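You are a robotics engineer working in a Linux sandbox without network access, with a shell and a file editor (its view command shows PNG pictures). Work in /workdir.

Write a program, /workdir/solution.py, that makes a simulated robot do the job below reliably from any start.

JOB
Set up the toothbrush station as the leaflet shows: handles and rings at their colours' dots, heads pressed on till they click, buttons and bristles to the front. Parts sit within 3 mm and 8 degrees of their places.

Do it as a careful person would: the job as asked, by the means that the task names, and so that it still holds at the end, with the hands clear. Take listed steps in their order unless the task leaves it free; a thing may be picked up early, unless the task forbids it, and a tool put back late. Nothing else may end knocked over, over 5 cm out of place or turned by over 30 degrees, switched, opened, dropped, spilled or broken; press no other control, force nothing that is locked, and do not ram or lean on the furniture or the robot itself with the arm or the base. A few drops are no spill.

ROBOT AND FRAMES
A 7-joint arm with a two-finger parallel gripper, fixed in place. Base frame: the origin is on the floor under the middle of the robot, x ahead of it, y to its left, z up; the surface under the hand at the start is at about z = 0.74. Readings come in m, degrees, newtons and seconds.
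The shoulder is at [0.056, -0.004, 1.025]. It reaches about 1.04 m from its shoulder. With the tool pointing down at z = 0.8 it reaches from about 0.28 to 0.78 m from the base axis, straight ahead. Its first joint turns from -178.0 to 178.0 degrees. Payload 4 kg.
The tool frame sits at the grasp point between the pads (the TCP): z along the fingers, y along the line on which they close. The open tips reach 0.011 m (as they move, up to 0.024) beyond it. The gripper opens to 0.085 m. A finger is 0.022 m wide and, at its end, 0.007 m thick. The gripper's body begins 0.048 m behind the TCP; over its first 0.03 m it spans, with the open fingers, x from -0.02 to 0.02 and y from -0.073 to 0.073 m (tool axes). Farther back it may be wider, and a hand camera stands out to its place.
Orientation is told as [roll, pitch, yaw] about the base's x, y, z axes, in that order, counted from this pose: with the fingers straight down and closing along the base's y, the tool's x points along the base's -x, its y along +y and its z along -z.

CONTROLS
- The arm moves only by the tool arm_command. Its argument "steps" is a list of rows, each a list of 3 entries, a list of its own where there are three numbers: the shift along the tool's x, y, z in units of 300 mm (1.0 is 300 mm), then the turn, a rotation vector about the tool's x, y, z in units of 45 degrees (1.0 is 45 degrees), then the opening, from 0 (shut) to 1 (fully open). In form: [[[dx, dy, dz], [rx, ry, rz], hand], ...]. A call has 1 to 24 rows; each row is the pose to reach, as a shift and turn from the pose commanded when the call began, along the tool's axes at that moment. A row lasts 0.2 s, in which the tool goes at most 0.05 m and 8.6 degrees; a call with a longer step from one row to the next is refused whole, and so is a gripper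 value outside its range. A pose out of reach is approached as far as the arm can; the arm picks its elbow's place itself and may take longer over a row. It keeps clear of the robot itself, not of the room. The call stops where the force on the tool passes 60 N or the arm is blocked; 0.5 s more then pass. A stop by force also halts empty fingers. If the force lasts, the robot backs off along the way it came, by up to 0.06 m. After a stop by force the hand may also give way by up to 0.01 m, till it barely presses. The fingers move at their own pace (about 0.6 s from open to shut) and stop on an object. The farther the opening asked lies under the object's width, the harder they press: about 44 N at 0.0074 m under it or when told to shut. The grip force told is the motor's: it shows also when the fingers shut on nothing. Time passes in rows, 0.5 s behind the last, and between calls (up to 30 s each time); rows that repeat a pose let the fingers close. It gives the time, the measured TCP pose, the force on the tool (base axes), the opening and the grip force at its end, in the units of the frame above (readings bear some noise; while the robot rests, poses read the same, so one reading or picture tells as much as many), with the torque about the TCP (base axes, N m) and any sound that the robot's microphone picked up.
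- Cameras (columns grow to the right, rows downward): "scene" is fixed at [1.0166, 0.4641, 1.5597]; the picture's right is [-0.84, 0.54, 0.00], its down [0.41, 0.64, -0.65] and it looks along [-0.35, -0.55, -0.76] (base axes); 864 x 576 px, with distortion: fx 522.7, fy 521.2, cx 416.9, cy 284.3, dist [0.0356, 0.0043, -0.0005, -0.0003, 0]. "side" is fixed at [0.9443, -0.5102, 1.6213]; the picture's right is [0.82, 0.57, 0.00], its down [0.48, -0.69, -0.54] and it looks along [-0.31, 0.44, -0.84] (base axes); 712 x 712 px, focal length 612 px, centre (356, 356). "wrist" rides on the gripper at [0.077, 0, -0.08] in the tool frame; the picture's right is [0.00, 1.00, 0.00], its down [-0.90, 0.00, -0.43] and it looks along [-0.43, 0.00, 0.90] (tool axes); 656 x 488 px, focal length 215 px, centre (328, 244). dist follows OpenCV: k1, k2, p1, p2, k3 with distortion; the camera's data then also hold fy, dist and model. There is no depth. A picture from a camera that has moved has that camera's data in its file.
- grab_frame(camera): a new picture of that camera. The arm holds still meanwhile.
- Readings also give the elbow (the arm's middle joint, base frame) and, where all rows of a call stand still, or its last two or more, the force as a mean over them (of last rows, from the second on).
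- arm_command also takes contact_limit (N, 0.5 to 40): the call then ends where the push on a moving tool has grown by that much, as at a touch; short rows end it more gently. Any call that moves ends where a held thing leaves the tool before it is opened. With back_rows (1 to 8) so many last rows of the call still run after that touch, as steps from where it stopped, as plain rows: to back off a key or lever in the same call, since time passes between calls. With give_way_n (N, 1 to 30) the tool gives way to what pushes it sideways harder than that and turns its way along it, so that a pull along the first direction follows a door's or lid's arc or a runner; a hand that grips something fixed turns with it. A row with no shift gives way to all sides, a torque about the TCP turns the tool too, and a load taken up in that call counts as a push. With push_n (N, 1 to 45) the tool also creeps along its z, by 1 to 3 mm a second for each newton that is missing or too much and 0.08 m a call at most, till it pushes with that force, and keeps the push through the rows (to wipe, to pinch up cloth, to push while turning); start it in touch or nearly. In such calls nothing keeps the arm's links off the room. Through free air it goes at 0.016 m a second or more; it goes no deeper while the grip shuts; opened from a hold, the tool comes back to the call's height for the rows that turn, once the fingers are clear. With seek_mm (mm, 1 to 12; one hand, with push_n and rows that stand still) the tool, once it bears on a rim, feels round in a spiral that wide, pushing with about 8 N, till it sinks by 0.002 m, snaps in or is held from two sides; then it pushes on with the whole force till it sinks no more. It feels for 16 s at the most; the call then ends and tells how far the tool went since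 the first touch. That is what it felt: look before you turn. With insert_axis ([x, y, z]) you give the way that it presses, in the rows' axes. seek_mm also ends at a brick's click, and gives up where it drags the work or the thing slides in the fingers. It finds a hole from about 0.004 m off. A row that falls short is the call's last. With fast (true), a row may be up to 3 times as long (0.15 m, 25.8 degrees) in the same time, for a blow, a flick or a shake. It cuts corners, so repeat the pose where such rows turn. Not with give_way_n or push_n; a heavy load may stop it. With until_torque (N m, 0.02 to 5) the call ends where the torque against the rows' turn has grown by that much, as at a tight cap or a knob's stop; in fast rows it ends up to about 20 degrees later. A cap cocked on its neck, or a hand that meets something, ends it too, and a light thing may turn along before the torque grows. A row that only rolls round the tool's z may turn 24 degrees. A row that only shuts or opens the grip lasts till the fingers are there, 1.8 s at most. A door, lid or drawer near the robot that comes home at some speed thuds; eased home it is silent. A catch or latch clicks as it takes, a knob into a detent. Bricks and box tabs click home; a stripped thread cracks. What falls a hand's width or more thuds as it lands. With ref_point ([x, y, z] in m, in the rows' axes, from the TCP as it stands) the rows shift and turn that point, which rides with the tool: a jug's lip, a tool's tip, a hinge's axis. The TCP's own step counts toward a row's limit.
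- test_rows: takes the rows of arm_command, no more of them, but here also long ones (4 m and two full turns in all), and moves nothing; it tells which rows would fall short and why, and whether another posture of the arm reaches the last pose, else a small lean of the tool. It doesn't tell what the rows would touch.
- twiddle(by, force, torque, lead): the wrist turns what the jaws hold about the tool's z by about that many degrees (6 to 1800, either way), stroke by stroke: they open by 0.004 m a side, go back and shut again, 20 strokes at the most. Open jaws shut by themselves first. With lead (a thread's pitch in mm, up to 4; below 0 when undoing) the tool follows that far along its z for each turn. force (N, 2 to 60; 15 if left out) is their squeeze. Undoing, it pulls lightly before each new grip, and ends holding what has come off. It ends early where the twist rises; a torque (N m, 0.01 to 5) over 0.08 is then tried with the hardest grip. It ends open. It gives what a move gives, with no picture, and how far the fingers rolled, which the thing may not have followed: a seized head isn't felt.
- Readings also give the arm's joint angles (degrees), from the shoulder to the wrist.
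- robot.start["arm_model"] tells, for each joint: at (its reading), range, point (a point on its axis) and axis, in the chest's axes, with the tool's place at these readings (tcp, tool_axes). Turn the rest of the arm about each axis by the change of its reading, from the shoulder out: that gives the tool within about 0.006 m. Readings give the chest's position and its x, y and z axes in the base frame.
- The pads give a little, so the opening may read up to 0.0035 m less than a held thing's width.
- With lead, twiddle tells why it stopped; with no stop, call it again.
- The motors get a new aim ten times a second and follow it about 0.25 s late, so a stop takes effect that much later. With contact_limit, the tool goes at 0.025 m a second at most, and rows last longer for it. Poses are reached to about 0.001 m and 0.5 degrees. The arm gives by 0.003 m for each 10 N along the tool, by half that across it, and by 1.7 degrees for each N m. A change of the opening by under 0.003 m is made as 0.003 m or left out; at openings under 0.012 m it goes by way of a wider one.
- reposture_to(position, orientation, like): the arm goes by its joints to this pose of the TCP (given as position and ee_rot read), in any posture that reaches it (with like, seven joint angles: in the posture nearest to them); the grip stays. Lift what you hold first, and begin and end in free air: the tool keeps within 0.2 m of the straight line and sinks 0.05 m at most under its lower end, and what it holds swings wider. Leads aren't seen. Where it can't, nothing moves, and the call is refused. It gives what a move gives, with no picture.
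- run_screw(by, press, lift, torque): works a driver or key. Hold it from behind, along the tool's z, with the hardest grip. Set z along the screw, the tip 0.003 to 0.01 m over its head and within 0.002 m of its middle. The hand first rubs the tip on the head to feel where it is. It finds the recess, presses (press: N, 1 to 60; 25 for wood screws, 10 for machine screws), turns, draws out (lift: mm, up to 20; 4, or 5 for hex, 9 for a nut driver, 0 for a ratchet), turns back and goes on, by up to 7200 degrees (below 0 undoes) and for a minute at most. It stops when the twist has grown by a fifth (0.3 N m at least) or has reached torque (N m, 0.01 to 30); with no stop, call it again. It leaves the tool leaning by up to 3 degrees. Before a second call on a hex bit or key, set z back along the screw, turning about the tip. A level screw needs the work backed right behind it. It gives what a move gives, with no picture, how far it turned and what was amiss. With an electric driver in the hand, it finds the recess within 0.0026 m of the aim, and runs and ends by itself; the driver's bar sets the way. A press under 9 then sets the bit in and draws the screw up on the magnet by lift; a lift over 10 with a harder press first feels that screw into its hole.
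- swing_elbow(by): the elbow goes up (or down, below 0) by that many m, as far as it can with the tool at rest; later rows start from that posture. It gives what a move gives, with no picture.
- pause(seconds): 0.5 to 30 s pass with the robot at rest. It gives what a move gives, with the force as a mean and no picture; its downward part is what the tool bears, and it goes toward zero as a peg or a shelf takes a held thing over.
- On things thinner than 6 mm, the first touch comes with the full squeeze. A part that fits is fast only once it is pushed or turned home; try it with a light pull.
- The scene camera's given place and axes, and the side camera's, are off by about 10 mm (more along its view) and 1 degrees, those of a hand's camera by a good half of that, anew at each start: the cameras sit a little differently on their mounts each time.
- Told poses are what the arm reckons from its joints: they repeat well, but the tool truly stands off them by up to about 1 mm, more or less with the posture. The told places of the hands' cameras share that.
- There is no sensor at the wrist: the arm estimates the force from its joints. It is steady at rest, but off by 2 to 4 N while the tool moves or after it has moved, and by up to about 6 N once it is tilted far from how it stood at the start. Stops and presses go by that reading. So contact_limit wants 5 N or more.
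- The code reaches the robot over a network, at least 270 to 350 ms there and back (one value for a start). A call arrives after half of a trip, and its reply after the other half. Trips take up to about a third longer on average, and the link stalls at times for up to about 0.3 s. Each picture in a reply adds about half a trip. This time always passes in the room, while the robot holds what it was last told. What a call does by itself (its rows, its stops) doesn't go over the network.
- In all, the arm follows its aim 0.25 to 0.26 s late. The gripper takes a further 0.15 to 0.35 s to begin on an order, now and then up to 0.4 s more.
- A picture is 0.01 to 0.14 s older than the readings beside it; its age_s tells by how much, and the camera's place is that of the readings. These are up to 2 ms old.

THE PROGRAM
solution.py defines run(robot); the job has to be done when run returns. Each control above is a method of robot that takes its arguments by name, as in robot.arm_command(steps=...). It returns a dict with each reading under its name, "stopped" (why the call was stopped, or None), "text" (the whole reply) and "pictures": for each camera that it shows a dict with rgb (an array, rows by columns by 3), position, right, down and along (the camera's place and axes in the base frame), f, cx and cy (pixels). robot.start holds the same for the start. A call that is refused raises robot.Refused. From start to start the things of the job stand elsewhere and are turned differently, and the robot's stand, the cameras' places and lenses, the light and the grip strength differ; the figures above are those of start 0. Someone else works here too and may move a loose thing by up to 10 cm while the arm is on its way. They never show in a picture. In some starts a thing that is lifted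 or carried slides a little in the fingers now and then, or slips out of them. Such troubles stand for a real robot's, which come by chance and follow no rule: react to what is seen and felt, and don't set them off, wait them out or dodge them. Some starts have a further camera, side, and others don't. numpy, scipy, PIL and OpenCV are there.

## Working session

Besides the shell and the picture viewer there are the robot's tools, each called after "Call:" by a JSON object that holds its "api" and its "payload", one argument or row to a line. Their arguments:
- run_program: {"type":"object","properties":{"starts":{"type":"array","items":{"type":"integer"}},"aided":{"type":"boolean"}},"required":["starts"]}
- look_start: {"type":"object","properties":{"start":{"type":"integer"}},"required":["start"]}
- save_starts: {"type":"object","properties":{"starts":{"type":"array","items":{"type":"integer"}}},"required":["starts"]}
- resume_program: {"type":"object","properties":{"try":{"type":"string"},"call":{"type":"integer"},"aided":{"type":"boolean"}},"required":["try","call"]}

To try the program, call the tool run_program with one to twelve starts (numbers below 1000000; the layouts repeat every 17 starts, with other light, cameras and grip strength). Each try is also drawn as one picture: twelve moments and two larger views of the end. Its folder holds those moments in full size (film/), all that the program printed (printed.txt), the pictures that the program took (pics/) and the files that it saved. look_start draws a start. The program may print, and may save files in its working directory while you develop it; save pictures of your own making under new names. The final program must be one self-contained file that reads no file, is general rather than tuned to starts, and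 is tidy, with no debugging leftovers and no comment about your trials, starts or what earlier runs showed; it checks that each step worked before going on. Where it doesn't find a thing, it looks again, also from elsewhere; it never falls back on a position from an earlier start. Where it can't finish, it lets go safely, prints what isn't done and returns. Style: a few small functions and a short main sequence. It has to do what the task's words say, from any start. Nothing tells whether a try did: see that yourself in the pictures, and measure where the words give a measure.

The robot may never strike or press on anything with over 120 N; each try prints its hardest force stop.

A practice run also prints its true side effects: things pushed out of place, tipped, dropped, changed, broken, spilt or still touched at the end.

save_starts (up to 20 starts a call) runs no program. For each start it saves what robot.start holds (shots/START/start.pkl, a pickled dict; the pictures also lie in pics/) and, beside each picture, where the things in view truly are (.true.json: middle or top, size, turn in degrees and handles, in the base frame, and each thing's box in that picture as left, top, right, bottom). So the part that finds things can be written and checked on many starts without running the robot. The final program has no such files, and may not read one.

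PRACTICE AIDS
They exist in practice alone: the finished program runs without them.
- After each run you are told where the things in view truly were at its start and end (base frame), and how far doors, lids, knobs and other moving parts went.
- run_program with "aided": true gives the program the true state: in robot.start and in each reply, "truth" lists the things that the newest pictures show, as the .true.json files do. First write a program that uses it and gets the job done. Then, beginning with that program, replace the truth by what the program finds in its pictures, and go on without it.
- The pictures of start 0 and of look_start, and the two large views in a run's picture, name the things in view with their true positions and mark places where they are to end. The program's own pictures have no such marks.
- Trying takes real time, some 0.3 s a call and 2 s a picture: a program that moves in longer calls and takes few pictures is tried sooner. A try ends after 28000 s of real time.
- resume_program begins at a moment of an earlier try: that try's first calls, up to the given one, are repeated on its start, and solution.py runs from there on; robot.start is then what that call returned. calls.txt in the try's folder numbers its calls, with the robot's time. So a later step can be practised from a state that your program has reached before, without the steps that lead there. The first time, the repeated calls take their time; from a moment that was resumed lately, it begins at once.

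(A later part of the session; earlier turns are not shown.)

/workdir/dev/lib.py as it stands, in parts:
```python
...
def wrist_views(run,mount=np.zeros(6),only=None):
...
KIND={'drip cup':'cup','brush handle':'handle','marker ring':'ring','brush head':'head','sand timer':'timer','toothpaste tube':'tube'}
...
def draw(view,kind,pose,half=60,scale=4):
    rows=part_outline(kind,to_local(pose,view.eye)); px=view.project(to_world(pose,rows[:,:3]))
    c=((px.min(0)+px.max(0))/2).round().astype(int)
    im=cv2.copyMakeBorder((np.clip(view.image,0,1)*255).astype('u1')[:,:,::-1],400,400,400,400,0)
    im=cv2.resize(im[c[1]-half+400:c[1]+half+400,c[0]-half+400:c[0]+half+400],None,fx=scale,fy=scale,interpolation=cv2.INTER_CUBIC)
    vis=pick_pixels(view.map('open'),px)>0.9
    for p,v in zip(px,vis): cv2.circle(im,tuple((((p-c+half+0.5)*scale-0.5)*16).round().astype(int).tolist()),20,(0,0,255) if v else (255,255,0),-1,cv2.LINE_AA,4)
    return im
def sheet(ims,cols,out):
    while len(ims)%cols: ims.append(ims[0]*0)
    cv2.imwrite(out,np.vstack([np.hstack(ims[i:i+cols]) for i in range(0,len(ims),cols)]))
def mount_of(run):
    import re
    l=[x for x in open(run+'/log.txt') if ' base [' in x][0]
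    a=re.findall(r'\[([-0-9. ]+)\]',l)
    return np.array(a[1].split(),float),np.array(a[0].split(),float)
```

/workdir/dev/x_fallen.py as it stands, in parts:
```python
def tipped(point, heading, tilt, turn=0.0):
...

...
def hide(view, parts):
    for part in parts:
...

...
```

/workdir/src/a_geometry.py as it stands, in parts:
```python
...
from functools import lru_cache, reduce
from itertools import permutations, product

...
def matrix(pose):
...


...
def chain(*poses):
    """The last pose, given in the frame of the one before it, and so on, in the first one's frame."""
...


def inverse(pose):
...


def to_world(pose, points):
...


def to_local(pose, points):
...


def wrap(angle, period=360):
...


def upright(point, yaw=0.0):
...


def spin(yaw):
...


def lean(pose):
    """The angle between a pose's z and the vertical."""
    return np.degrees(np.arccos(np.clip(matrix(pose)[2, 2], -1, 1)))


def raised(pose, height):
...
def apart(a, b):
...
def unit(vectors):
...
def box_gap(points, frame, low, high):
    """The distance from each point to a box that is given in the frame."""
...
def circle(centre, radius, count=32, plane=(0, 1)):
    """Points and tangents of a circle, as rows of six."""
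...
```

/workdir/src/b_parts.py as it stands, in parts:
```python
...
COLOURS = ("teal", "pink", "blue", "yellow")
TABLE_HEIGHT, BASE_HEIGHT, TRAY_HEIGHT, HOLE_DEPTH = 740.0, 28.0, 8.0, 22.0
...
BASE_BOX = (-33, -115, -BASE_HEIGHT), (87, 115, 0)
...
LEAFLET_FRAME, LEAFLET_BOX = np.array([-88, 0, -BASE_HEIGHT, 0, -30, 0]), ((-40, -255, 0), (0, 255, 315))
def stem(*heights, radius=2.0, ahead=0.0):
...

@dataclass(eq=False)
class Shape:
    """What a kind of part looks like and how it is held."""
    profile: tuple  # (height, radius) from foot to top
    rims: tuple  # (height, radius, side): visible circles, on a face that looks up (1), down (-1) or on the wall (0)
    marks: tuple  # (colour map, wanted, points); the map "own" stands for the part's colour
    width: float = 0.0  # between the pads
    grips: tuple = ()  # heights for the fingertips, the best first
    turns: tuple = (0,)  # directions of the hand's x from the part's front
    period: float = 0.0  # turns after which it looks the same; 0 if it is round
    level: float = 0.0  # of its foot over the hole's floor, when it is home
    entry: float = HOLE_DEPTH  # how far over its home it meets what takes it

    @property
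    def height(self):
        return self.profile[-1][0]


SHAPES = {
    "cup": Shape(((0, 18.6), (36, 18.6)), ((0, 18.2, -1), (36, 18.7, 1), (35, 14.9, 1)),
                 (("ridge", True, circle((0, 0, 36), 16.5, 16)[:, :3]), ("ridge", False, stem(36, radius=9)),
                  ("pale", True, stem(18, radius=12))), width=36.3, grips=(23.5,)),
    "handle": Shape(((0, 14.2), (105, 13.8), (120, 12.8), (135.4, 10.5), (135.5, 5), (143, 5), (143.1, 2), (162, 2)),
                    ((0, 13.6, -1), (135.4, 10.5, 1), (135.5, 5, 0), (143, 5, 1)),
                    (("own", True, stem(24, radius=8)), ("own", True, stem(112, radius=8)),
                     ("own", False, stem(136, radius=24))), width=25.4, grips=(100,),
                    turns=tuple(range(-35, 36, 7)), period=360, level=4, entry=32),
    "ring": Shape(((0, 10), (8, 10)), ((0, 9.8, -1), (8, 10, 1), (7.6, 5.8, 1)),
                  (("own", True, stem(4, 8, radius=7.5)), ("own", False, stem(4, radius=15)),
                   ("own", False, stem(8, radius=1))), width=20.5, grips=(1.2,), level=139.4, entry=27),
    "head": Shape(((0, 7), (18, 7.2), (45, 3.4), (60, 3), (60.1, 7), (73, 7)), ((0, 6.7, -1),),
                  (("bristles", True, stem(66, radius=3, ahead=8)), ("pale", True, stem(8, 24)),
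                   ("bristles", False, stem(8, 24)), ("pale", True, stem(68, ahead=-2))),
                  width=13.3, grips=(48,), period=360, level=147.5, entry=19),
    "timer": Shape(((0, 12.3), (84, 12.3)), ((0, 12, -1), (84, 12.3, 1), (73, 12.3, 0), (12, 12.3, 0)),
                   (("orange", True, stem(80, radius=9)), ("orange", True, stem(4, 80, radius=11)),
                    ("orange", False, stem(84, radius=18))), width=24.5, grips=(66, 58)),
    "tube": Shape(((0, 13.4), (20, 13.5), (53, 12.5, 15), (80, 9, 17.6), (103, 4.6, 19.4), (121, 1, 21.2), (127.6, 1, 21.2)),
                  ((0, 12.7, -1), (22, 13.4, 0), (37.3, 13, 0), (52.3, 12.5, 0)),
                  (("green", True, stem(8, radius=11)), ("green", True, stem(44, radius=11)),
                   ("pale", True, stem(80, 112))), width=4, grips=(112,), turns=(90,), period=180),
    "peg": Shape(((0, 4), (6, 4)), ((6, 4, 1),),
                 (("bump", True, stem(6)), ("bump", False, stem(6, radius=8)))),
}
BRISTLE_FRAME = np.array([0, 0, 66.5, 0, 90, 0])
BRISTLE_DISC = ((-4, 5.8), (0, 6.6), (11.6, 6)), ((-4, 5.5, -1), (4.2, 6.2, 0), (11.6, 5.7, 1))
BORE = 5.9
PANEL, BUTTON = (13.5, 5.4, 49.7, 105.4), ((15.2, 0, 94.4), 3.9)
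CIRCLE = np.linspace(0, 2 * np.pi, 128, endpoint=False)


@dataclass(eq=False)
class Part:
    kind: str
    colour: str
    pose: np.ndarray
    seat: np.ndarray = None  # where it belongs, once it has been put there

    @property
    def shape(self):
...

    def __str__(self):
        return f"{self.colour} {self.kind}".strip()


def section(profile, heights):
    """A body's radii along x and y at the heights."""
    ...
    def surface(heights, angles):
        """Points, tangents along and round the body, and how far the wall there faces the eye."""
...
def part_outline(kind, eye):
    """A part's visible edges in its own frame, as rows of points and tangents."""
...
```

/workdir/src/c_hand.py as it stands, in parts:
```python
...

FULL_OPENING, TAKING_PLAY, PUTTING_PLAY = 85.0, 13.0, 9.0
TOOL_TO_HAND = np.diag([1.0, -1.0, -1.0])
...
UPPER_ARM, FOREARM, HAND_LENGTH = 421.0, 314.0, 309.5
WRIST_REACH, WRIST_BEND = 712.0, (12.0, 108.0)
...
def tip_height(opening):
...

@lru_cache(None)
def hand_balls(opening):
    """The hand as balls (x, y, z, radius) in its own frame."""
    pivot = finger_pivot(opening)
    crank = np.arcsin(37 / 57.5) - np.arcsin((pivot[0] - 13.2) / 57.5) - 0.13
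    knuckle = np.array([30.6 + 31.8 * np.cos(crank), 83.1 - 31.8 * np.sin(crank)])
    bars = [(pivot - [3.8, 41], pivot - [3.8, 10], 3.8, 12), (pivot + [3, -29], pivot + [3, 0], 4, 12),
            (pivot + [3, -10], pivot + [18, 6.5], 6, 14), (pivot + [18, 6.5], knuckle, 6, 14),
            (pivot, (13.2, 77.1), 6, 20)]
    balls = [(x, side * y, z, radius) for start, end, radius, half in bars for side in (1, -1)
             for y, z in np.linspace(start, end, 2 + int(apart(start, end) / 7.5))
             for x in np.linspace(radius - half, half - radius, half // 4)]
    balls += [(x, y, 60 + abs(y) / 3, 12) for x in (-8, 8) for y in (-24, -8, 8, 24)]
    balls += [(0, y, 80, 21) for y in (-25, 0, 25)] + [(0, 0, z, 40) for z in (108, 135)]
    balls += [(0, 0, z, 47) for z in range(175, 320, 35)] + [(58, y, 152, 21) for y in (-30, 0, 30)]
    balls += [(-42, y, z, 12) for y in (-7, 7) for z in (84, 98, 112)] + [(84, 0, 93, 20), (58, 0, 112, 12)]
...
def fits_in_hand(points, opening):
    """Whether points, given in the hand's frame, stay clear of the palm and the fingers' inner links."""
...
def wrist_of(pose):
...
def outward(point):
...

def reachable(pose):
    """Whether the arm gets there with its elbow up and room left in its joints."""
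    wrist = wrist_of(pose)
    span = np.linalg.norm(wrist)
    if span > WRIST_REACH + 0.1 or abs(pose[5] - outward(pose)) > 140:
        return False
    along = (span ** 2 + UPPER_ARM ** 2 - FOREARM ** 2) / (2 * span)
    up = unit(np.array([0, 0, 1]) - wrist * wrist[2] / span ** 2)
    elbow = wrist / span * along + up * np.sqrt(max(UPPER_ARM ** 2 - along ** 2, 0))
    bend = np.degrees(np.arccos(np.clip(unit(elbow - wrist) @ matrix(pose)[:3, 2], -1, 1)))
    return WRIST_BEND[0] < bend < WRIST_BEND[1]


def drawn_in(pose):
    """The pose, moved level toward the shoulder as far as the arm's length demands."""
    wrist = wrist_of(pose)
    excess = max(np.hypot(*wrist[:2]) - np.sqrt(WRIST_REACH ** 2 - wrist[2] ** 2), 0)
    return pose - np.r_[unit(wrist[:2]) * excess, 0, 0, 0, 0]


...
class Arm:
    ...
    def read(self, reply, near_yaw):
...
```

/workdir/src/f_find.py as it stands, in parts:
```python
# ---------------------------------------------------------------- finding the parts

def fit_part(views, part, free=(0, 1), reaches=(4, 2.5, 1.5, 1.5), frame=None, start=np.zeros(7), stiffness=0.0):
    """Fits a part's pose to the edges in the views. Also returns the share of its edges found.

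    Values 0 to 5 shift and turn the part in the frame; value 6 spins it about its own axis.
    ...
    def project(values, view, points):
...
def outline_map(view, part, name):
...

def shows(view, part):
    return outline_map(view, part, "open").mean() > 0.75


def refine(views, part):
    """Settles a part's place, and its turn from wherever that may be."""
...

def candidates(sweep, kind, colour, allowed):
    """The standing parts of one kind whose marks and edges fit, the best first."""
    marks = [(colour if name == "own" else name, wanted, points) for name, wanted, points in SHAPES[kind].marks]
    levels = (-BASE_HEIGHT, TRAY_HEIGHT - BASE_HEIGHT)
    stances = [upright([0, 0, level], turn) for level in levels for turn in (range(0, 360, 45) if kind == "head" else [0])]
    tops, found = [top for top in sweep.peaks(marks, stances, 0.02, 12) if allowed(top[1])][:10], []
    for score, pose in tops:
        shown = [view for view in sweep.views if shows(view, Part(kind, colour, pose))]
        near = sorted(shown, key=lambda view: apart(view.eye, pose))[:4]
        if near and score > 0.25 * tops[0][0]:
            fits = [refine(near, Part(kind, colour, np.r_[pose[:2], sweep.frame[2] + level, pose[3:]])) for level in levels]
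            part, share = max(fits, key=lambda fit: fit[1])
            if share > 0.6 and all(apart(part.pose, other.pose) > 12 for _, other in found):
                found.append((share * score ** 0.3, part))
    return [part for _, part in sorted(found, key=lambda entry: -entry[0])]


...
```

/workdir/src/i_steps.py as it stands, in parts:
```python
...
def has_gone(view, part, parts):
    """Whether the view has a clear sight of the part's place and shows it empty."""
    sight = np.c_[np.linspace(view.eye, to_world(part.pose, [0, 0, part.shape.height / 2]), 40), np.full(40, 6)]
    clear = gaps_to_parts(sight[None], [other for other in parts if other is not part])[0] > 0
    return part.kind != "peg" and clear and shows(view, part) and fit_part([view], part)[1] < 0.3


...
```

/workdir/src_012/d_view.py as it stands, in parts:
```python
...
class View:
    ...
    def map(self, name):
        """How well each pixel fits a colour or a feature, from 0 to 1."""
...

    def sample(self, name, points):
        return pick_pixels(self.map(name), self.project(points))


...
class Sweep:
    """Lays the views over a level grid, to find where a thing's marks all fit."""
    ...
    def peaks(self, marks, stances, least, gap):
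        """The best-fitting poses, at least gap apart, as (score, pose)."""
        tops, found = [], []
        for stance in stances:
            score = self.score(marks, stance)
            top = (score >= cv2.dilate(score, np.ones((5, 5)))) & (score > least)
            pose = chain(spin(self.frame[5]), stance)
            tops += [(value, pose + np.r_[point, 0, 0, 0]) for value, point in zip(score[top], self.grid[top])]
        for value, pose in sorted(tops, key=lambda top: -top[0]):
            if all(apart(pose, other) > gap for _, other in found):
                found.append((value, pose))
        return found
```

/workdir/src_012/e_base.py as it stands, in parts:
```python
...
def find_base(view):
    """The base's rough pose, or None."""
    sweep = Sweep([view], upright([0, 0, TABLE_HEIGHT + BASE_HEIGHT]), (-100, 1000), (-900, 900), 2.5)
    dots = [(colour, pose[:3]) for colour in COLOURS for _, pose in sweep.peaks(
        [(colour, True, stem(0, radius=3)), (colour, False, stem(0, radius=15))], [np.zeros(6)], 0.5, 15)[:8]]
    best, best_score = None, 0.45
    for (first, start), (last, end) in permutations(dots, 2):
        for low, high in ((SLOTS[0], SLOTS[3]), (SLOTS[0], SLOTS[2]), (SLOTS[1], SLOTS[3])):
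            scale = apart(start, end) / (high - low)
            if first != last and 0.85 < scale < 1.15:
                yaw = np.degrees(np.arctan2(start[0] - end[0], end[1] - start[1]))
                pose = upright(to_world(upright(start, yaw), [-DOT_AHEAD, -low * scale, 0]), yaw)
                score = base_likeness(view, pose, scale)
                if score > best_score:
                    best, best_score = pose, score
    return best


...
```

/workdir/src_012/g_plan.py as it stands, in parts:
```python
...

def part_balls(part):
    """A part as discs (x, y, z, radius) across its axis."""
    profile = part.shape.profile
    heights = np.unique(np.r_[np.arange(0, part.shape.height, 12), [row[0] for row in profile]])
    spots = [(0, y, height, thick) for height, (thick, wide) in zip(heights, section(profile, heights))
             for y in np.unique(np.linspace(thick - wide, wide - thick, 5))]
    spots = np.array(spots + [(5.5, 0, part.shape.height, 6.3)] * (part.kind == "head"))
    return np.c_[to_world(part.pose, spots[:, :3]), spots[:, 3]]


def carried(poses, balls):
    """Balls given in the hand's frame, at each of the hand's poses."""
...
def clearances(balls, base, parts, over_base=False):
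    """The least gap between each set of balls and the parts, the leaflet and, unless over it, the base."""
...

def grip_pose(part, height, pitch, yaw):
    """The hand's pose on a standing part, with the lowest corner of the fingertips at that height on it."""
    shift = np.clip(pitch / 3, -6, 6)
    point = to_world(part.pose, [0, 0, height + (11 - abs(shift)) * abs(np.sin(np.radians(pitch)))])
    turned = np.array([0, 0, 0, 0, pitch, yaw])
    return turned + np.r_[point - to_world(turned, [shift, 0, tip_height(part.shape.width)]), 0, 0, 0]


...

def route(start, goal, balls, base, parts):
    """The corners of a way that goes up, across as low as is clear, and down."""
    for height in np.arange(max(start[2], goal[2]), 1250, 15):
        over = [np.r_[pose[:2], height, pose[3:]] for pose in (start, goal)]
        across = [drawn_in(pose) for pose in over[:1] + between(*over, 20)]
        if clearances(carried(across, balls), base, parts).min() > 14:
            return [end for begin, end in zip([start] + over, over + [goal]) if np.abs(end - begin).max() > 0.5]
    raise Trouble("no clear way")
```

View /workdir/v/a.png

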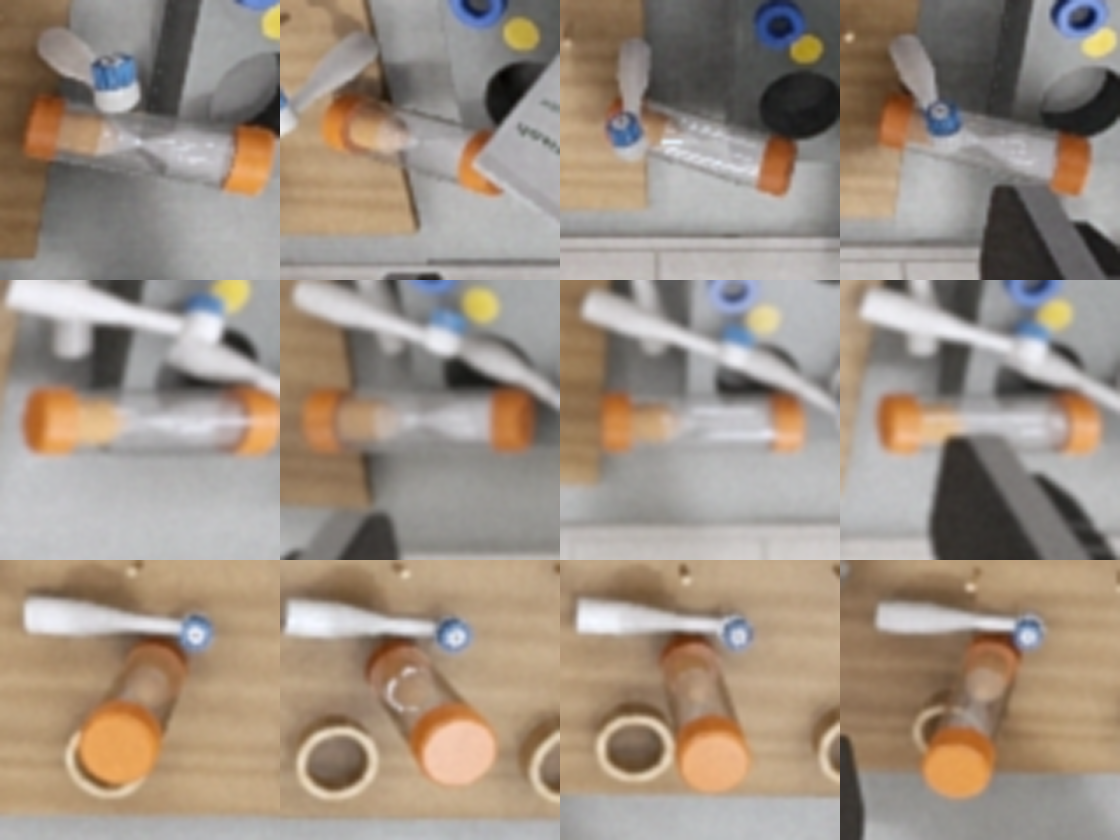

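```bash
cd /workdir && cp -r src src_013 && python3 - <<'E'
def sub(f,a,b):
    s=open(f).read(); assert s.count(a)==1,(f,a,s.count(a)); open(f,'w').write(s.replace(a,b))
# geometry
sub('src/a_geometry.py','''def lean(pose):''','''def tipped(point, heading, tilt, turn):
    """A pose that leans by the tilt toward the heading, and is turned about its own z."""
    return chain(upright(point, heading), [0, 0, 0, 0, tilt, 0], spin(turn))


def lean(pose):''')
# shapes
s=open('src/b_parts.py').read()
i,j=s.index('SHAPES = {'),s.index('BRISTLE_FRAME =')
s=s[:i]+'''SHAPES = {
    "cup": Shape(
        profile=((0, 18.6), (36, 18.6)),
        rims=((0, 18.2, -1), (36, 18.7, 1), (35, 14.9, 1)),
        marks=(("ridge", True, circle((0, 0, 36), 16.5, 16)[:, :3]), ("ridge", False, stem(36, radius=9)),
               ("pale", True, stem(18, radius=12))),
        width=36.3, grips=(23.5,), waists=(26, 18)),
    "handle": Shape(
        profile=((0, 14.2), (105, 13.8), (120, 12.8), (135.4, 10.5), (135.5, 5), (143, 5), (143.1, 2), (162, 2)),
        rims=((0, 13.6, -1), (135.4, 10.5, 1), (135.5, 5, 0), (143, 5, 1)),
        marks=(("own", True, stem(24, radius=8)), ("own", True, stem(112, radius=8)),
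               ("own", False, stem(136, radius=24))),
        width=25.4, grips=(100,), waists=(75, 100, 50), turns=tuple(range(-35, 36, 7)), period=360, level=4, entry=32),
    "ring": Shape(
        profile=((0, 10), (8, 10)),
        rims=((0, 9.8, -1), (8, 10, 1), (7.6, 5.8, 1)),
        marks=(("own", True, stem(4, 8, radius=7.5)), ("own", False, stem(4, radius=15)),
               ("own", False, stem(8, radius=1))),
        width=20.5, grips=(1.2,), waists=(4,), level=139.4, entry=27),
    "head": Shape(
        profile=((0, 7), (18, 7.2), (45, 3.4), (60, 3), (60.1, 7), (73, 7)),
        rims=((0, 6.7, -1),),
        marks=(("bristles", True, stem(66, radius=3, ahead=8)), ("pale", True, stem(8, 24)),
               ("bristles", False, stem(8, 24)), ("pale", True, stem(68, ahead=-2))),
        width=13.3, grips=(48,), waists=(14,), period=360, level=147.5, entry=19),
    "timer": Shape(
        profile=((0, 12.3), (84, 12.3)),
        rims=((0, 12, -1), (84, 12.3, 1), (73, 12.3, 0), (12, 12.3, 0)),
        marks=(("orange", True, stem(80, radius=9)), ("orange", True, stem(4, 80, radius=11)),
               ("orange", False, stem(84, radius=18))),
        width=24.5, grips=(66, 58), waists=(45, 65)),
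    "tube": Shape(
        profile=((0, 13.4), (20, 13.5), (53, 12.5, 15), (80, 9, 17.6), (103, 4.6, 19.4), (121, 1, 21.2),
                 (127.6, 1, 21.2)),
        rims=((0, 12.7, -1), (22, 13.4, 0), (37.3, 13, 0), (52.3, 12.5, 0)),
        marks=(("green", True, stem(8, radius=11)), ("green", True, stem(44, radius=11)),
               ("pale", True, stem(80, 112))),
        width=4, grips=(112,), waists=(42, 28), turns=(90,), period=180),
    "peg": Shape(
        profile=((0, 4), (6, 4)),
        rims=((6, 4, 1),),
        marks=(("bump", True, stem(6)), ("bump", False, stem(6, radius=8)))),
}
# A fallen head may hide its bristles, and only the sand tells a fallen timer's foot from its top.
FALLEN_MARKS = {
    "head": (("bump", True, stem(4, 16, radius=3)), ("bump", True, stem(32, 48, 66, radius=1)),
             ("bump", False, stem(10, 44, radius=13)), ("pale", True, stem(8, 24))),
    "timer": (("orange", True, stem(6, radius=7)), ("orange", True, stem(78, radius=7)),
              ("pale", False, stem(20)), ("pale", True, stem(56, 64))),
}
'''+s[j:]
open('src/b_parts.py','w').write(s)
sub('src/b_parts.py','''    profile: tuple  # (height, radius) from foot to top''','''    profile: tuple  # (height, radius) from foot to top; where it is oval, (height, radius along x, radius along y)''')
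sub('src/b_parts.py','''    turns: tuple = (0,)''','''    waists: tuple = ()  # heights at which to grip it when it has fallen over
    turns: tuple = (0,)''')
sub('src/b_parts.py','''    def __str__(self):''','''    @property
    def middle(self):
        return to_world(self.pose, [0, 0, self.shape.height / 2])

    @property
    def stands(self):
        return lean(self.pose) < 5

    def __str__(self):''')
open('src/b_parts.py','a').write('''@lru_cache(None)
def surface_points(kind):
    return np.vstack([part_outline(kind, eye)[:, :3] for eye in circle((0, 0, 200), 300, 5)[:, :3]])


def skin(part):
    return to_world(part.pose, surface_points(part.kind))


def resting(kind, pose):
    """The pose, raised until the part's lowest point is at the height that its foot was given."""
    return raised(pose, pose[2] - skin(Part(kind, "", pose))[:, 2].min())


''')
# view
sub('src/d_view.py','''    def sample(self, name, points):''','''    def hide(self, points):
        """Counts the region that the points span as covered."""
        pixels = np.clip(self.project(points), -3000, 3000).astype(np.int32)
        cv2.fillConvexPoly(self.map("open"), cv2.convexHull(pixels), 0)

    def sample(self, name, points):''')
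sub('src/d_view.py','''        """The best-fitting poses, at least gap apart, as (score, pose)."""
        tops, found = [], []
''','''        """Yields the best-fitting poses, the best first and at least gap apart, as (score, pose)."""
        tops, found = [], []
''')
sub('src/d_view.py','''            if all(apart(pose, other) > gap for _, other in found):
                found.append((value, pose))
        return found
''','''            if all(apart(pose, other) > gap for other in found):
                found.append(pose)
                yield value, pose
''')
sub('src/a_geometry.py','import permutations, product','import islice, permutations, product')
sub('src/e_base.py','''    dots = [(colour, pose[:3]) for colour in COLOURS for _, pose in sweep.peaks(
        [(colour, True, stem(0, radius=3)), (colour, False, stem(0, radius=15))], [np.zeros(6)], 0.5, 15)[:8]]
''','''    dots = []
    for colour in COLOURS:
        marks = [(colour, True, stem(0, radius=3)), (colour, False, stem(0, radius=15))]
        dots += [(colour, pose[:3]) for _, pose in islice(sweep.peaks(marks, [np.zeros(6)], 0.5, 15), 8)]
''')
s=open('src/f_find.py').read()
i=s.index('def candidates')
s=s[:i]+'''def in_colour(marks, colour):
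    return [(colour if name == "own" else name, wanted, points) for name, wanted, points in marks]


def nearest_views(views, part, least=0.75):
    shown = [view for view in views if outline_map(view, part, "open").mean() > least]
    return sorted(shown, key=lambda view: apart(view.eye, part.middle))[:4]


def candidates(sweep, kind, colour, allowed):
    """The parts of one kind that stand on the table or a tray and whose marks and edges fit, the best first."""
    levels = (-BASE_HEIGHT, TRAY_HEIGHT - BASE_HEIGHT)
    turns = range(0, 360, 45) if kind == "head" else [0]
    stances = [upright([0, 0, level], turn) for level in levels for turn in turns]
    peaks = sweep.peaks(in_colour(SHAPES[kind].marks, colour), stances, 0.02, 12)
    tops, found = list(islice((peak for peak in peaks if allowed(peak[1])), 10)), []
    for score, pose in tops:
        near = nearest_views(sweep.views, Part(kind, colour, pose))
        if near and score > 0.25 * tops[0][0]:
            starts = [raised(pose, sweep.frame[2] + level - pose[2]) for level in levels]
            part, share = max((refine(near, Part(kind, colour, start)) for start in starts), key=lambda fit: fit[1])
            if share > 0.6 and all(apart(part.pose, other.pose) > 12 for _, other in found):
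                found.append((share * score ** 0.3, part))
    return [part for _, part in sorted(found, key=lambda entry: -entry[0])]


def on_base(pose, base):
    return box_gap(np.r_[pose[:2], base[2] - 1], base, *BASE_BOX) == 0


def find_parts(views, base, wanted):
    """The standing parts, at most as many of each (kind, colour) as wanted, and the pegs beside the rings."""
    def off_base(pose):
        return not on_base(pose, base)

    def beside_ring(pose):
        return 12 < min(apart(pose, part.pose) for part in found if part.kind == "ring") < 34

    sweep, found = Sweep(views, base, *SEARCH_AREA), []
    for (kind, colour), count in wanted.items():
        found += candidates(sweep, kind, colour, off_base)[:count]
    if any(part.kind == "ring" for part in found):
        found += candidates(sweep, "peg", "", beside_ring)
    return found


def any_stances(kind):
    """Poses of a part at every tilt, with its lowest point on the table, a tray, a holder or the base."""
    return [resting(kind, tipped([0, 0, level], heading, tilt, 0))
            for level in (-BASE_HEIGHT, TRAY_HEIGHT - BASE_HEIGHT, -10, 0) for tilt in np.linspace(0, 179, 13)
            for heading in np.linspace(0, 360, 1 + int(23 * np.sin(np.radians(tilt))), endpoint=False)]


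def fit_freely(views, part, changes):
    """The best fit of a part's whole pose, starting from each of the changes to it."""
    starts = [replace(part, pose=chain(part.pose, change)) for change in changes]
    return max((fit_part(views, start, range(6), (8, 6, 4, 3, 2, 1.5, 1.5), upright(start.middle)) for start in starts),
               key=lambda fit: fit[1])


def find_stray(views, base, kind, colour, known):
    """A part, other than the known ones, that lies, leans or stands where it fell; or None."""
    for view, part in product(views, known):
        view.hide(skin(part))
    marks, fits = in_colour(FALLEN_MARKS.get(kind, SHAPES[kind].marks), colour), []
    for score, pose in islice(Sweep(views, base, *SEARCH_AREA).peaks(marks, any_stances(kind), 0.15, 6), 40):
        near = nearest_views(views, Part(kind, colour, pose), 0.5)
        if len(near) > 1:
            fits.append((*fit_freely(near, Part(kind, colour, pose), [spin(0)]), score ** 0.3, near))
    changes = [upright([0, 0, shift]) for shift in (0, -8, 8, -18, 18)]
    changes += [spin(turn) for turn in np.arange(30, SHAPES[kind].period, 30)]
    best, best_merit = None, 0.0
    for part, _, weight, near in sorted(fits, key=lambda fit: -fit[1] * fit[2])[:4]:
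        part, share = fit_freely(near, fit_freely(near, part, changes)[0], changes)
        note("  stray", part, part.middle, lean(part.pose), share, weight)
        if share > 0.62 and share * weight > best_merit:
            best, best_merit = part, share * weight
    return best


'''
s=s.replace('''# ---------------------------------------------------------------- finding the parts
''','''# ---------------------------------------------------------------- finding the parts

SEARCH_AREA = (-180, 320), (-600, 600)

''')
s=s.replace('''def shows(view, part):
    return outline_map(view, part, "open").mean() > 0.75


''','')
open('src/f_find.py','w').write(s)
sub('src/i_steps.py','clear and shows(view, part) and','clear and nearest_views([view], part) and')
E
cd dev && cat > t_fallen.py <<'E'
from lib import *
import time
def note(*a):
    if VERB: print('     ',*[np.round(x,2) if not isinstance(x,(str,Part)) else x for x in a])
import lib; lib.note=note; VERB=os.environ.get('V')
ALL=Counter({('cup',''):4,('head',''):4,('timer',''):1,('tube',''):1,**{(k,c):1 for k in('handle','ring') for c in COLOURS}})
def load(run):
    mount,base=mount_of(run); n=len(glob.glob(run+'/pics/*_wrist.png'))-1
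    idx=range(n-22,n-11) if '015' in run else range(41,52)
    views=[v for v in wrist_views(run,mount,only=idx) if v]
    T=pickle.load(open(run+'/end.pkl','rb')) if '015' in run else [dict(name='pink brush handle',centre=[.628,-.17,.762],tilt=90,yaw=76,foot_top_z=[0,0])]
    known=[];fallen=[]
    for t in T:
        k=[v for n,v in KIND.items() if n in t['name']][0]; c=t['name'].split()[0]; c=c if c in COLOURS else ''
        p=Part(k,c,upright([t['centre'][0]*1000,t['centre'][1]*1000,t['foot_top_z'][0]*1000],t['yaw']-90))
        if t['tilt']%180<4 and abs(p.pose[2]-768)>2: known.append(p)
        else: fallen.append((k,c,np.multiply(t['centre'],1000),t['tilt']))
    return views,base,known,fallen
if __name__=='__main__':
  for run in sys.argv[1:]:
    views,base,known,fallen=load(run)
    known+=[p for p in find_parts(views,base,Counter({('head',''):4})) if all(apart(p.pose,q.pose)>8 for q in known)]
    todo=[(k,c) for k,c,_,_ in fallen if k!='head']+[('head','')]*(4-sum(p.kind=='head' for p in known))*('015' in run)
    if os.environ.get('K'): todo=[t for t in todo if t[0] in os.environ['K']]
    ims=[]; strays=[]
    for k,c in todo:
        t=time.time(); p=find_stray(views,base,k,c,known)
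        if p is None: print(run[-7:],k,c,'NONE'); continue
        d=min([(round(np.linalg.norm(p.middle-m)),round(lean(p.pose)-tl)) for kk,cc,m,tl in fallen if (kk,cc)==(k,c)],default=None)
        print(run[-7:],k,c,p.middle.round(),round(lean(p.pose)),'err',d,round(time.time()-t),'s',flush=True)
        ims.append(draw(min(views,key=lambda v:apart(v.eye,p.middle)),k,p.pose,70,2)); known.append(p); strays.append(p)
    if ims: sheet(ims,5,'/workdir/v/f'+run[-1]+'.png')
    pickle.dump((base,[(p.kind,p.colour,p.pose,p in strays) for p in known]),open('fallen'+run[-1]+'.pkl','wb'))
E
(python3 t_fallen.py /workdir/runs/015_start0 /workdir/runs/015_start4 > /tmp/a.txt 2>&1 &  python3 t_fallen.py /workdir/runs/015_start7 /workdir/runs/013_start106 > /tmp/b.txt 2>&1; wait); cat /tmp/a.txt /tmp/b.txt | tr -d ',' | cut -c1-220
```

```text
_start0 handle pink [ 586. -442.  827.] 35 err (3 1) 21 s
_start0 handle blue [ 609. -191.  829.] 25 err (0 -1) 22 s
_start0 tube  [636. -33. 780.] 94 err (2 -1) 17 s
_start0 head  [604. 294. 760.] 82 err (279 4) 21 s
_start0 head  [ 485. -193.  754.] 87 err (240 9) 21 s
_start4 cup  [543.  41. 775.] 42 err (0 3) 12 s
_start4 handle pink [ 445. -281.  761.] 103 err (1 0) 21 s
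_start4 handle blue [473.   9. 753.] 89 err (1 -2) 21 s
_start4 ring blue [590. 167. 772.] 3 err (0 3) 7 s
_start4 tube  [578. 115. 831.] 0 err (0 0) 15 s
_start4 timer  [529. 200. 775.] 67 err (0 -1) 10 s
_start4 head  [507. -41. 758.] 128 err None 22 s
_start7 handle pink [ 650. -315.  761.] 90 err (1 -2) 20 s
_start7 cup  [594.  -3. 777.] 48 err (2 1) 12 s
_start7 handle blue [ 510. -118.  755.] 90 err (2 -1) 20 s
_start7 ring blue [ 517. -188.  765.] 161 err (286 161) 7 s
_start7 tube  [ 737. -128.  752.] 90 err (1 -1) 16 s
_start7 timer  [580.  80. 781.] 90 err (1 0) 9 s
_start7 head  NONE
_start7 head  NONE
_start7 head  NONE
tart106 handle pink [ 629. -170.  762.] 90 err (1 0) 19 s
```

```bash
cd /workdir/dev && (V=1 K=head,ring python3 t_fallen.py /workdir/runs/015_start0 /workdir/runs/015_start4 > /tmp/a.txt 2>&1 &  V=1 K=head python3 t_fallen.py /workdir/runs/015_start7 > /tmp/b.txt 2>&1; wait); cat /tmp/a.txt /tmp/b.txt | tr -d ',' | cut -c1-120 | head -32; python3 -c "
import cv2,numpy as np
cv2.imwrite('/workdir/v/a.png',np.vstack([cv2.imread(f'/workdir/v/f{i}.png')[:,:840] for i in (0,4)]))"
```

```text
        stray head [603.79 294.15 759.68] 82.0 0.77 0.89
        stray head [603.46 294.38 758.5 ] 82.98 0.77 0.84
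        stray head [603.82 294.1  759.82] 81.99 0.77 0.84
        stray head [604.54 294.9  761.4 ] 76.64 0.71 0.83
_start0 head  [604. 294. 760.] 82 err (279 4) 22 s
        stray head [495.73 -97.06 767.87] 72.96 0.66 0.82
        stray head [495.36 -96.88 767.09] 75.19 0.67 0.83
        stray head [ 504.37 -103.62  779.94] 36.48 0.6 0.83
        stray head [ 492.78 -204.22  765.91] 77.1 0.68 0.85
_start0 head  [ 493. -204.  766.] 77 err (246 -1) 21 s
        stray blue ring [590.02 166.96 771.98] 2.56 0.91 0.82
        stray blue ring [589.11 165.95 770.35] 122.95 0.69 0.76
        stray blue ring [590.37 165.54 771.21] 71.82 0.64 0.75
        stray blue ring [589.68 166.97 771.67] 32.32 0.75 0.73
_start4 ring blue [590. 167. 772.] 3 err (0 3) 8 s
        stray head [559.54  15.77 830.67] 142.84 0.86 0.83
        stray head [438.52 -19.37 757.32] 116.28 0.63 0.82
        stray head [419.66  -9.41 736.98] 62.32 0.71 0.86
        stray head [430.67  56.93 756.28] 94.34 0.72 0.82
_start4 head  [560.  16. 831.] 143 err None 20 s
        stray head [ 498.24 -136.43  769.63] 65.44 0.53 0.87
        stray head [ 482.88 -127.86  761.31] 81.24 0.55 0.86
        stray head [ 501.08 -148.91  783.43] 121.76 0.59 0.85
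        stray head [ 464.37 -144.15  743.18] 53.1 0.54 0.86
_start7 head  NONE
        stray head [ 498.24 -136.43  769.63] 65.44 0.53 0.87
        stray head [ 482.88 -127.86  761.31] 81.24 0.55 0.86
        stray head [ 501.08 -148.91  783.43] 121.76 0.59 0.85
        stray head [ 464.37 -144.15  743.18] 53.1 0.54 0.86
_start7 head  NONE
        stray head [ 498.24 -136.43  769.63] 65.44 0.53 0.87
        stray head [ 482.88 -127.86  761.31] 81.24 0.55 0.86
```

View /workdir/v/a.png

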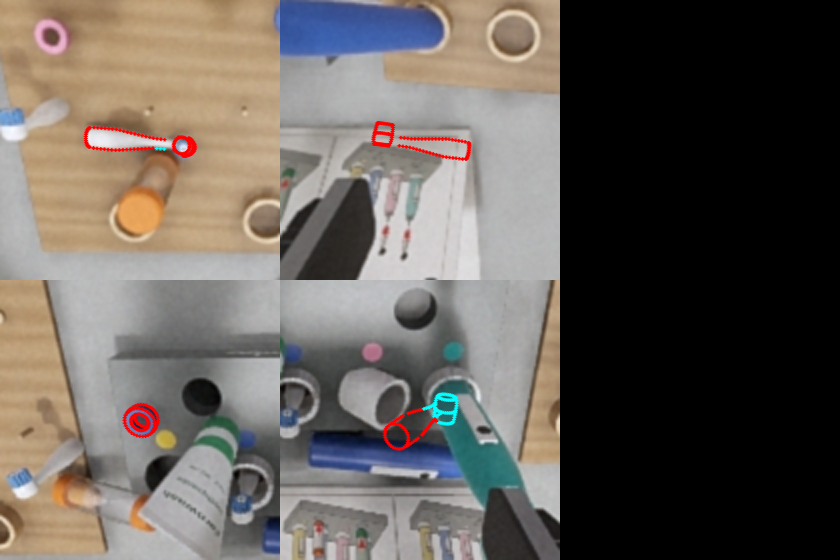

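```bash
cd /workdir && python3 - <<'E'
def sub(f,a,b):
    s=open(f).read(); assert s.count(a)==1,(f,a,s.count(a)); open(f,'w').write(s.replace(a,b))
s=open('src/f_find.py').read()
i=s.index('def find_stray')
s=s[:i]+'''def find_stray(views, base, kind, colour, known):
    """A part, other than the known ones, that lies, leans or stands where it fell; or None."""
    def sight(part):
        near = nearest_views(views, part, 0.6)
        return near if len(near) > 1 and box_gap(part.middle, chain(base, LEAFLET_FRAME), *LEAFLET_BOX) > 8 else []

    for view, part in product(views, known):
        view.hide(skin(part))
    marks = in_colour(FALLEN_MARKS.get(kind, SHAPES[kind].marks), colour)
    peaks = islice(Sweep(views, base, *SEARCH_AREA).peaks(marks, any_stances(kind), 0.15, 6), 400)
    guesses = [(Part(kind, colour, pose), score ** 0.3) for score, pose in peaks]
    guesses = islice(((part, weight) for part, weight in guesses if sight(part)), 40)
    fits = [(*fit_freely(sight(part), part, [spin(0)]), weight) for part, weight in guesses]
    changes = [upright([0, 0, shift]) for shift in (0, -8, 8, -18, 18)]
    changes += [spin(turn) for turn in np.arange(30, SHAPES[kind].period, 30)]
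    best, best_merit = None, 0.0
    for part, _, weight in sorted((fit for fit in fits if sight(fit[0])), key=lambda fit: -fit[1] * fit[2])[:4]:
        near = sight(part)
        part, share = fit_freely(near, fit_freely(near, part, changes)[0], changes)
        note("  stray", part, part.middle, lean(part.pose), share, weight)
        if share > 0.62 and share * weight > best_merit and sight(part):
            best, best_merit = part, share * weight
    return None if best is None else straightened(best, base)


def straightened(part, base):
    """The part as it truly stands, if it seems to stand, either way up for a ring, on a known surface."""
    if part.kind == "ring" and lean(part.pose) > 90:
        part = replace(part, pose=chain(part.pose, [0, 0, part.shape.height, 180, 0, 0]))
    if lean(part.pose) > (12 if part.kind == "ring" else 6):
        return part
    foot = part.middle - [0, 0, part.shape.height / 2]
    for level in (-BASE_HEIGHT, TRAY_HEIGHT - BASE_HEIGHT, 0):
        if abs(base[2] + level - foot[2]) < 1.8:
            foot[2] = base[2] + level
    return replace(part, pose=upright(foot, part.pose[5]))


'''
open('src/f_find.py','w').write(s)
sub('src/b_parts.py','return lean(self.pose) < 5','return lean(self.pose) < 1')

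# reach
s=open('src/c_hand.py').read()
i,j=s.index('def reachable'),s.index('def drawn_in')
s=s[:i]+'''def reachable(pose):
    """Whether the arm gets there with its elbow up and room left in its joints."""
    wrist = wrist_of(pose)
    span = np.linalg.norm(wrist)
    if span > WRIST_REACH + 0.1 or abs(pose[5] - outward(pose)) > 140:
        return False
    along = (span ** 2 + UPPER_ARM ** 2 - FOREARM ** 2) / (2 * span)
    up = unit(np.array([0, 0, 1]) - wrist * wrist[2] / span ** 2)
    forearm = unit(wrist / span * along + up * np.sqrt(max(UPPER_ARM ** 2 - along ** 2, 0)) - wrist)
    axes, side = matrix(pose)[:3, :3], unit(np.cross([0, 0, 1], wrist))
    x, y, z = forearm @ axes
    twist = np.arctan2(axes[:, 2] @ side, axes[:, 2] @ np.cross(side, forearm))
    twist, bend, roll = np.degrees([twist, np.arccos(np.clip(z, -1, 1)), np.arctan2(y, -x)])
    return abs(twist) < 100 and WRIST_BEND[0] < bend < WRIST_BEND[1] and abs(roll) < 155


'''+s[j:]
open('src/c_hand.py','w').write(s)

s=open('src/g_plan.py').read()
i,j=s.index('def grip_pose'),s.index('def route')
s=s[:i]+'''@dataclass
class Plan:
    """How to bring a part elsewhere: the hand's poses for taking and putting it, and the width between the pads."""
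    cost: float = np.inf
    part: Part = None
    take: np.ndarray = None
    put: np.ndarray = None
    width: float = 0.0


def grip_pose(point, width, pitch, yaw):
    """The hand's pose over a point, with the lowest corner of the fingertips level with it."""
    shift = np.clip(pitch / 3, -6, 6)
    lift = (11 - abs(shift)) * abs(np.sin(np.radians(pitch)))
    turned = np.array([0, 0, lift, 0, pitch, yaw])
    return turned + np.r_[point - matrix(turned)[:3, :3] @ [shift, 0, tip_height(width)], 0, 0, 0]


def facing_out(pose):
    """The same pose, with its yaw counted from the side that faces away from the shoulder."""
    return np.r_[pose[:5], outward(pose) + wrap(pose[5] - outward(pose))]


def best_pose(poses, opening, base, others, over_base=False):
    """The cheapest of the hand's poses that is in reach and clear, as (cost, pose)."""
    poses = [pose for pose in map(facing_out, poses)
             if reachable(pose) and reachable(raised(pose, 60)) and reachable(drawn_in(raised(pose, 170)))]
    if not poses:
        return np.inf, None
    gaps = clearances(carried(poses, hand_balls(round(opening))), base, others, over_base)
    costs = [0.012 * abs(pose[5] - outward(pose)) + 0.04 * apart(pose, drawn_in(raised(pose, 170))) for pose in poses]
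    costs = np.where(gaps > 1, costs + 0.12 * np.maximum(8 - gaps, 0) ** 2, np.inf)
    return costs.min(), poses[costs.argmin()]


def plan_grip(part, seat, base, others):
    """The best plan for bringing a standing part to its seat."""
    def hand_at(pose, play):
        point, yaws = to_world(pose, [0, 0, height]), pose[5] + turn + np.arange(0, 360, shape.period or 10)
        return best_pose([grip_pose(point, shape.width, pitch, yaw) for yaw in yaws], shape.width + play,
                         base, others, on_base(pose, base))

    shape, best = part.shape, Plan()
    for pitch, height, turn in product(sorted(range(-40, 41, 5), key=abs), shape.grips, shape.turns):
        cost = 0.1 * abs(pitch) + 0.015 * abs(turn) * (len(shape.turns) > 1) + shape.grips.index(height)
        hand = grip_pose([0, 0, height], shape.width, pitch, turn)
        if cost < best.cost and fits_in_hand(to_local(hand, surface_points(part.kind)), shape.width):
            (take_cost, take), (put_cost, put) = hand_at(part.pose, TAKING_PLAY), hand_at(seat, PUTTING_PLAY)
            if cost + take_cost + put_cost < best.cost:
                best = Plan(cost + take_cost + put_cost, part, take, put, shape.width)
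    return best


def clears_floor(hand, floor):
    """Whether all of the hand but its fingertips stays above that height."""
    balls = carried([hand], hand_balls(WIDE_OPENING)[hand_balls(WIDE_OPENING)[:, 2] > 15])[0]
    return (balls[:, 2] - balls[:, 3]).min() > floor + 3


def plan_tip(part, goals, base, others):
    """The best plan for bringing a fallen part to one of the goal poses."""
    floor, axis, best = skin(part)[:, 2].min(), matrix(part.pose)[:3, 2], Plan()
    heading = np.degrees(np.arctan2(axis[1], axis[0]))
    for height, pitch, side in product(part.shape.waists, sorted(range(-75, 76, 15), key=abs), (0, 180)):
        width, point = 2 * section(part.shape.profile, height)[0], to_world(part.pose, [0, 0, height])
        hand = grip_pose(np.r_[point[:2], max(point[2] - 9, floor + 2.5)], width, pitch, heading + side)
        cost, take = best_pose([hand], width + TAKING_PLAY, base, others)
        cost += 0.0005 * pitch ** 2 + part.shape.waists.index(height)
        if cost < best.cost and clears_floor(take, floor) and fits_in_hand(to_local(take, skin(part)), width):
            puts = [chain(goal, inverse(part.pose), take) for goal in goals]
            puts = [put for put in puts if abs(put[4]) < 78 and abs(put[3]) < 5 and clears_floor(put, TABLE_HEIGHT)]
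            put_cost, put = best_pose(puts, WIDE_OPENING, base, others)
            if put is not None and cost + put_cost + 0.0005 * put[4] ** 2 < best.cost:
                best = Plan(cost + put_cost + 0.0005 * put[4] ** 2, part, take, put, width)
    return best


def free_poses(part, tilt, base, others):
    """Poses of a fallen part at that tilt on the bare table in front of the base, with room around them."""
    turn = Rotation.from_matrix(matrix(part.pose)[:3, :3]).as_euler("ZYZ", degrees=True)[2]
    poses = []
    for (x, y), heading in product(FREE_SPOTS, range(0, 360, 20)):
        pose = tipped([0, 0, 0], base[5] + heading, tilt, turn)
        pose[:3] = to_world(base, [x, y, -BASE_HEIGHT]) - to_world(pose, [0, 0, part.shape.height / 2]) * [1, 1, 0]
        if tilt > 0 or part.shape.period < 360 or abs(wrap(pose[5] - base[5])) < 100:
            poses.append(resting(part.kind, pose))
    gaps = clearances(np.array([part_balls(replace(part, pose=pose)) for pose in poses]), base, others)
    return [pose for pose, gap in zip(poses, gaps) if gap > 18]


def plan_standing_up(part, base, others):
    """A plan that stands a fallen part on the table or, failing that, lays it where it can be stood up from."""
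    def standing_up(fallen):
        return plan_tip(fallen, free_poses(fallen, 0, base, others), base, others)

    plan = standing_up(part)
    if plan.part is not None:
        return plan
    plans = [(plan_tip(part, [pose], base, others), pose) for pose in free_poses(part, 89, base, others)]
    plans = sorted((entry for entry in plans if entry[0].part is not None), key=lambda entry: entry[0].cost)
    return next((plan for plan, pose in plans if standing_up(replace(part, pose=pose)).cost < plan.cost + 12), Plan())


'''+s[j:]
s=s.replace('''def part_balls(part):''','''FREE_SPOTS = tuple(product((130, 155), (0, -70, 70)))  # in the base's frame


def part_balls(part):''',1)
open('src/g_plan.py','w').write(s)
sub('src/c_hand.py','FULL_OPENING, TAKING_PLAY, PUTTING_PLAY = 85.0, 13.0, 9.0','FULL_OPENING, WIDE_OPENING, TAKING_PLAY, PUTTING_PLAY = 85, 60, 13.0, 9.0')
E
cd dev; cat > t_tip.py <<'E'
from lib import *
import time
for f in sys.argv[1:]:
    base,L=pickle.load(open(f'fallen{f}.pkl','rb'))
    P=[(Part(k,c,p),s) for k,c,p,s in L]
    for p,s in P:
        if s and not p.stands:
            t=time.time(); others=[q for q,ss in P if not ss]
            plan=plan_standing_up(p,base,others)
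            if plan.part is None: print(f,p,p.middle.round(),round(lean(p.pose)),'NO PLAN',round(time.time()-t)); continue
            end=chain(plan.put,inverse(plan.take),p.pose)
            print(f,p,p.middle.round(),round(lean(p.pose)),'cost',round(plan.cost,1),plan.take.round(),plan.put.round(),'lean',round(lean(end)),round(time.time()-t),'s',flush=True)
E
(python3 t_fallen.py /workdir/runs/015_start0 /workdir/runs/015_start4 > /tmp/a.txt 2>&1 &  python3 t_fallen.py /workdir/runs/015_start7 /workdir/runs/013_start106 > /tmp/b.txt 2>&1; wait); cat /tmp/a.txt /tmp/b.txt | tr -d ',' | grep "head\|ring\|Err"| cut -c1-220;  (python3 t_tip.py 0 4 > /tmp/a.txt 2>&1 &  python3 t_tip.py 7 6 > /tmp/b.txt 2>&1; wait); cat /tmp/a.txt /tmp/b.txt | tr -s ' ' | tr -d '.'
```

```text
_start0 head  [604. 294. 760.] 82 err (279 4) 24 s
_start0 head  [503. -92. 775.] 123 err (148 45) 23 s
_start4 ring blue [590. 167. 771.] 0 err (1 0) 8 s
_start4 head  [543.  95. 784.] 0 err None 20 s
_start7 ring blue [643.  69. 771.] 0 err (1 0) 9 s
_start7 head  [619.  95. 769.] 68 err (3 -1) 23 s
_start7 head  NONE
_start7 head  NONE
0 pink handle [ 586 -442 827] 35 cost 21 [ 585 -437 839 0 -15 -72] [739 -93 829 -0 -50 -40] lean 0 0 s
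0 blue handle [ 609 -191 829] 25 cost 11 [ 607 -193 838 0 0 45] [741 -30 829 -0 -25 -0] lean 0 0 s
0 tube [636 -33 780] 95 cost 46 [638 -42 798 0 45 98] [710 -19 794 -0 -50 -40] lean 0 0 s
0 head [604 294 760] 82 cost 40 [605 316 775 0 0 87] [763 -43 771 -0 -7 -40] lean 89 3 s
0 head [503 -92 775] 123 cost 58 [ 509 -108 805 0 -15 -67] [728 -69 768 0 19 80] lean 89 5 s
4 cup [542 40 774] 39 cost 41 [543 37 797 0 15 92] [700 129 777 0 54 -80] lean 0 0 s
4 pink handle [ 446 -281 762] 103 cost 09 [ 450 -283 781 0 -15 -21] [702 147 771 -0 -1 60] lean 89 2 s
4 blue handle [474 9 754] 91 NO PLAN 4
4 timer [529 200 775] 67 cost 37 [527 172 801 0 30 -92] [685 4 817 0 -37 -20] lean 0 1 s
7 pink handle [ 650 -315 761] 90 cost 70 [ 655 -285 778 0 15 -100] [740 55 791 -0 -75 -60] lean 0 0 s
7 cup [594 -3 777] 48 cost 17 [595 10 798 0 30 85] [741 -30 781 0 -18 0] lean 0 0 s
7 blue handle [ 510 -118 755] 90 NO PLAN 3
7 tube [ 737 -128 752] 90 cost 54 [ 739 -108 769 0 15 -95] [740 55 783 -0 -75 -60] lean 0 0 s
7 timer [580 80 781] 90 cost 44 [580 70 799 0 30 -90] [735 51 791 0 -60 -40] lean 0 1 s
7 head [619 95 769] 68 cost 28 [ 621 109 778 0 30 -100] [736 45 767 -0 -38 -20] lean 0 0 s
6 pink handle [ 629 -170 762] 90 cost 36 [ 624 -169 779 0 15 -14] [690 55 816 0 -75 60] lean 0 0 s
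```

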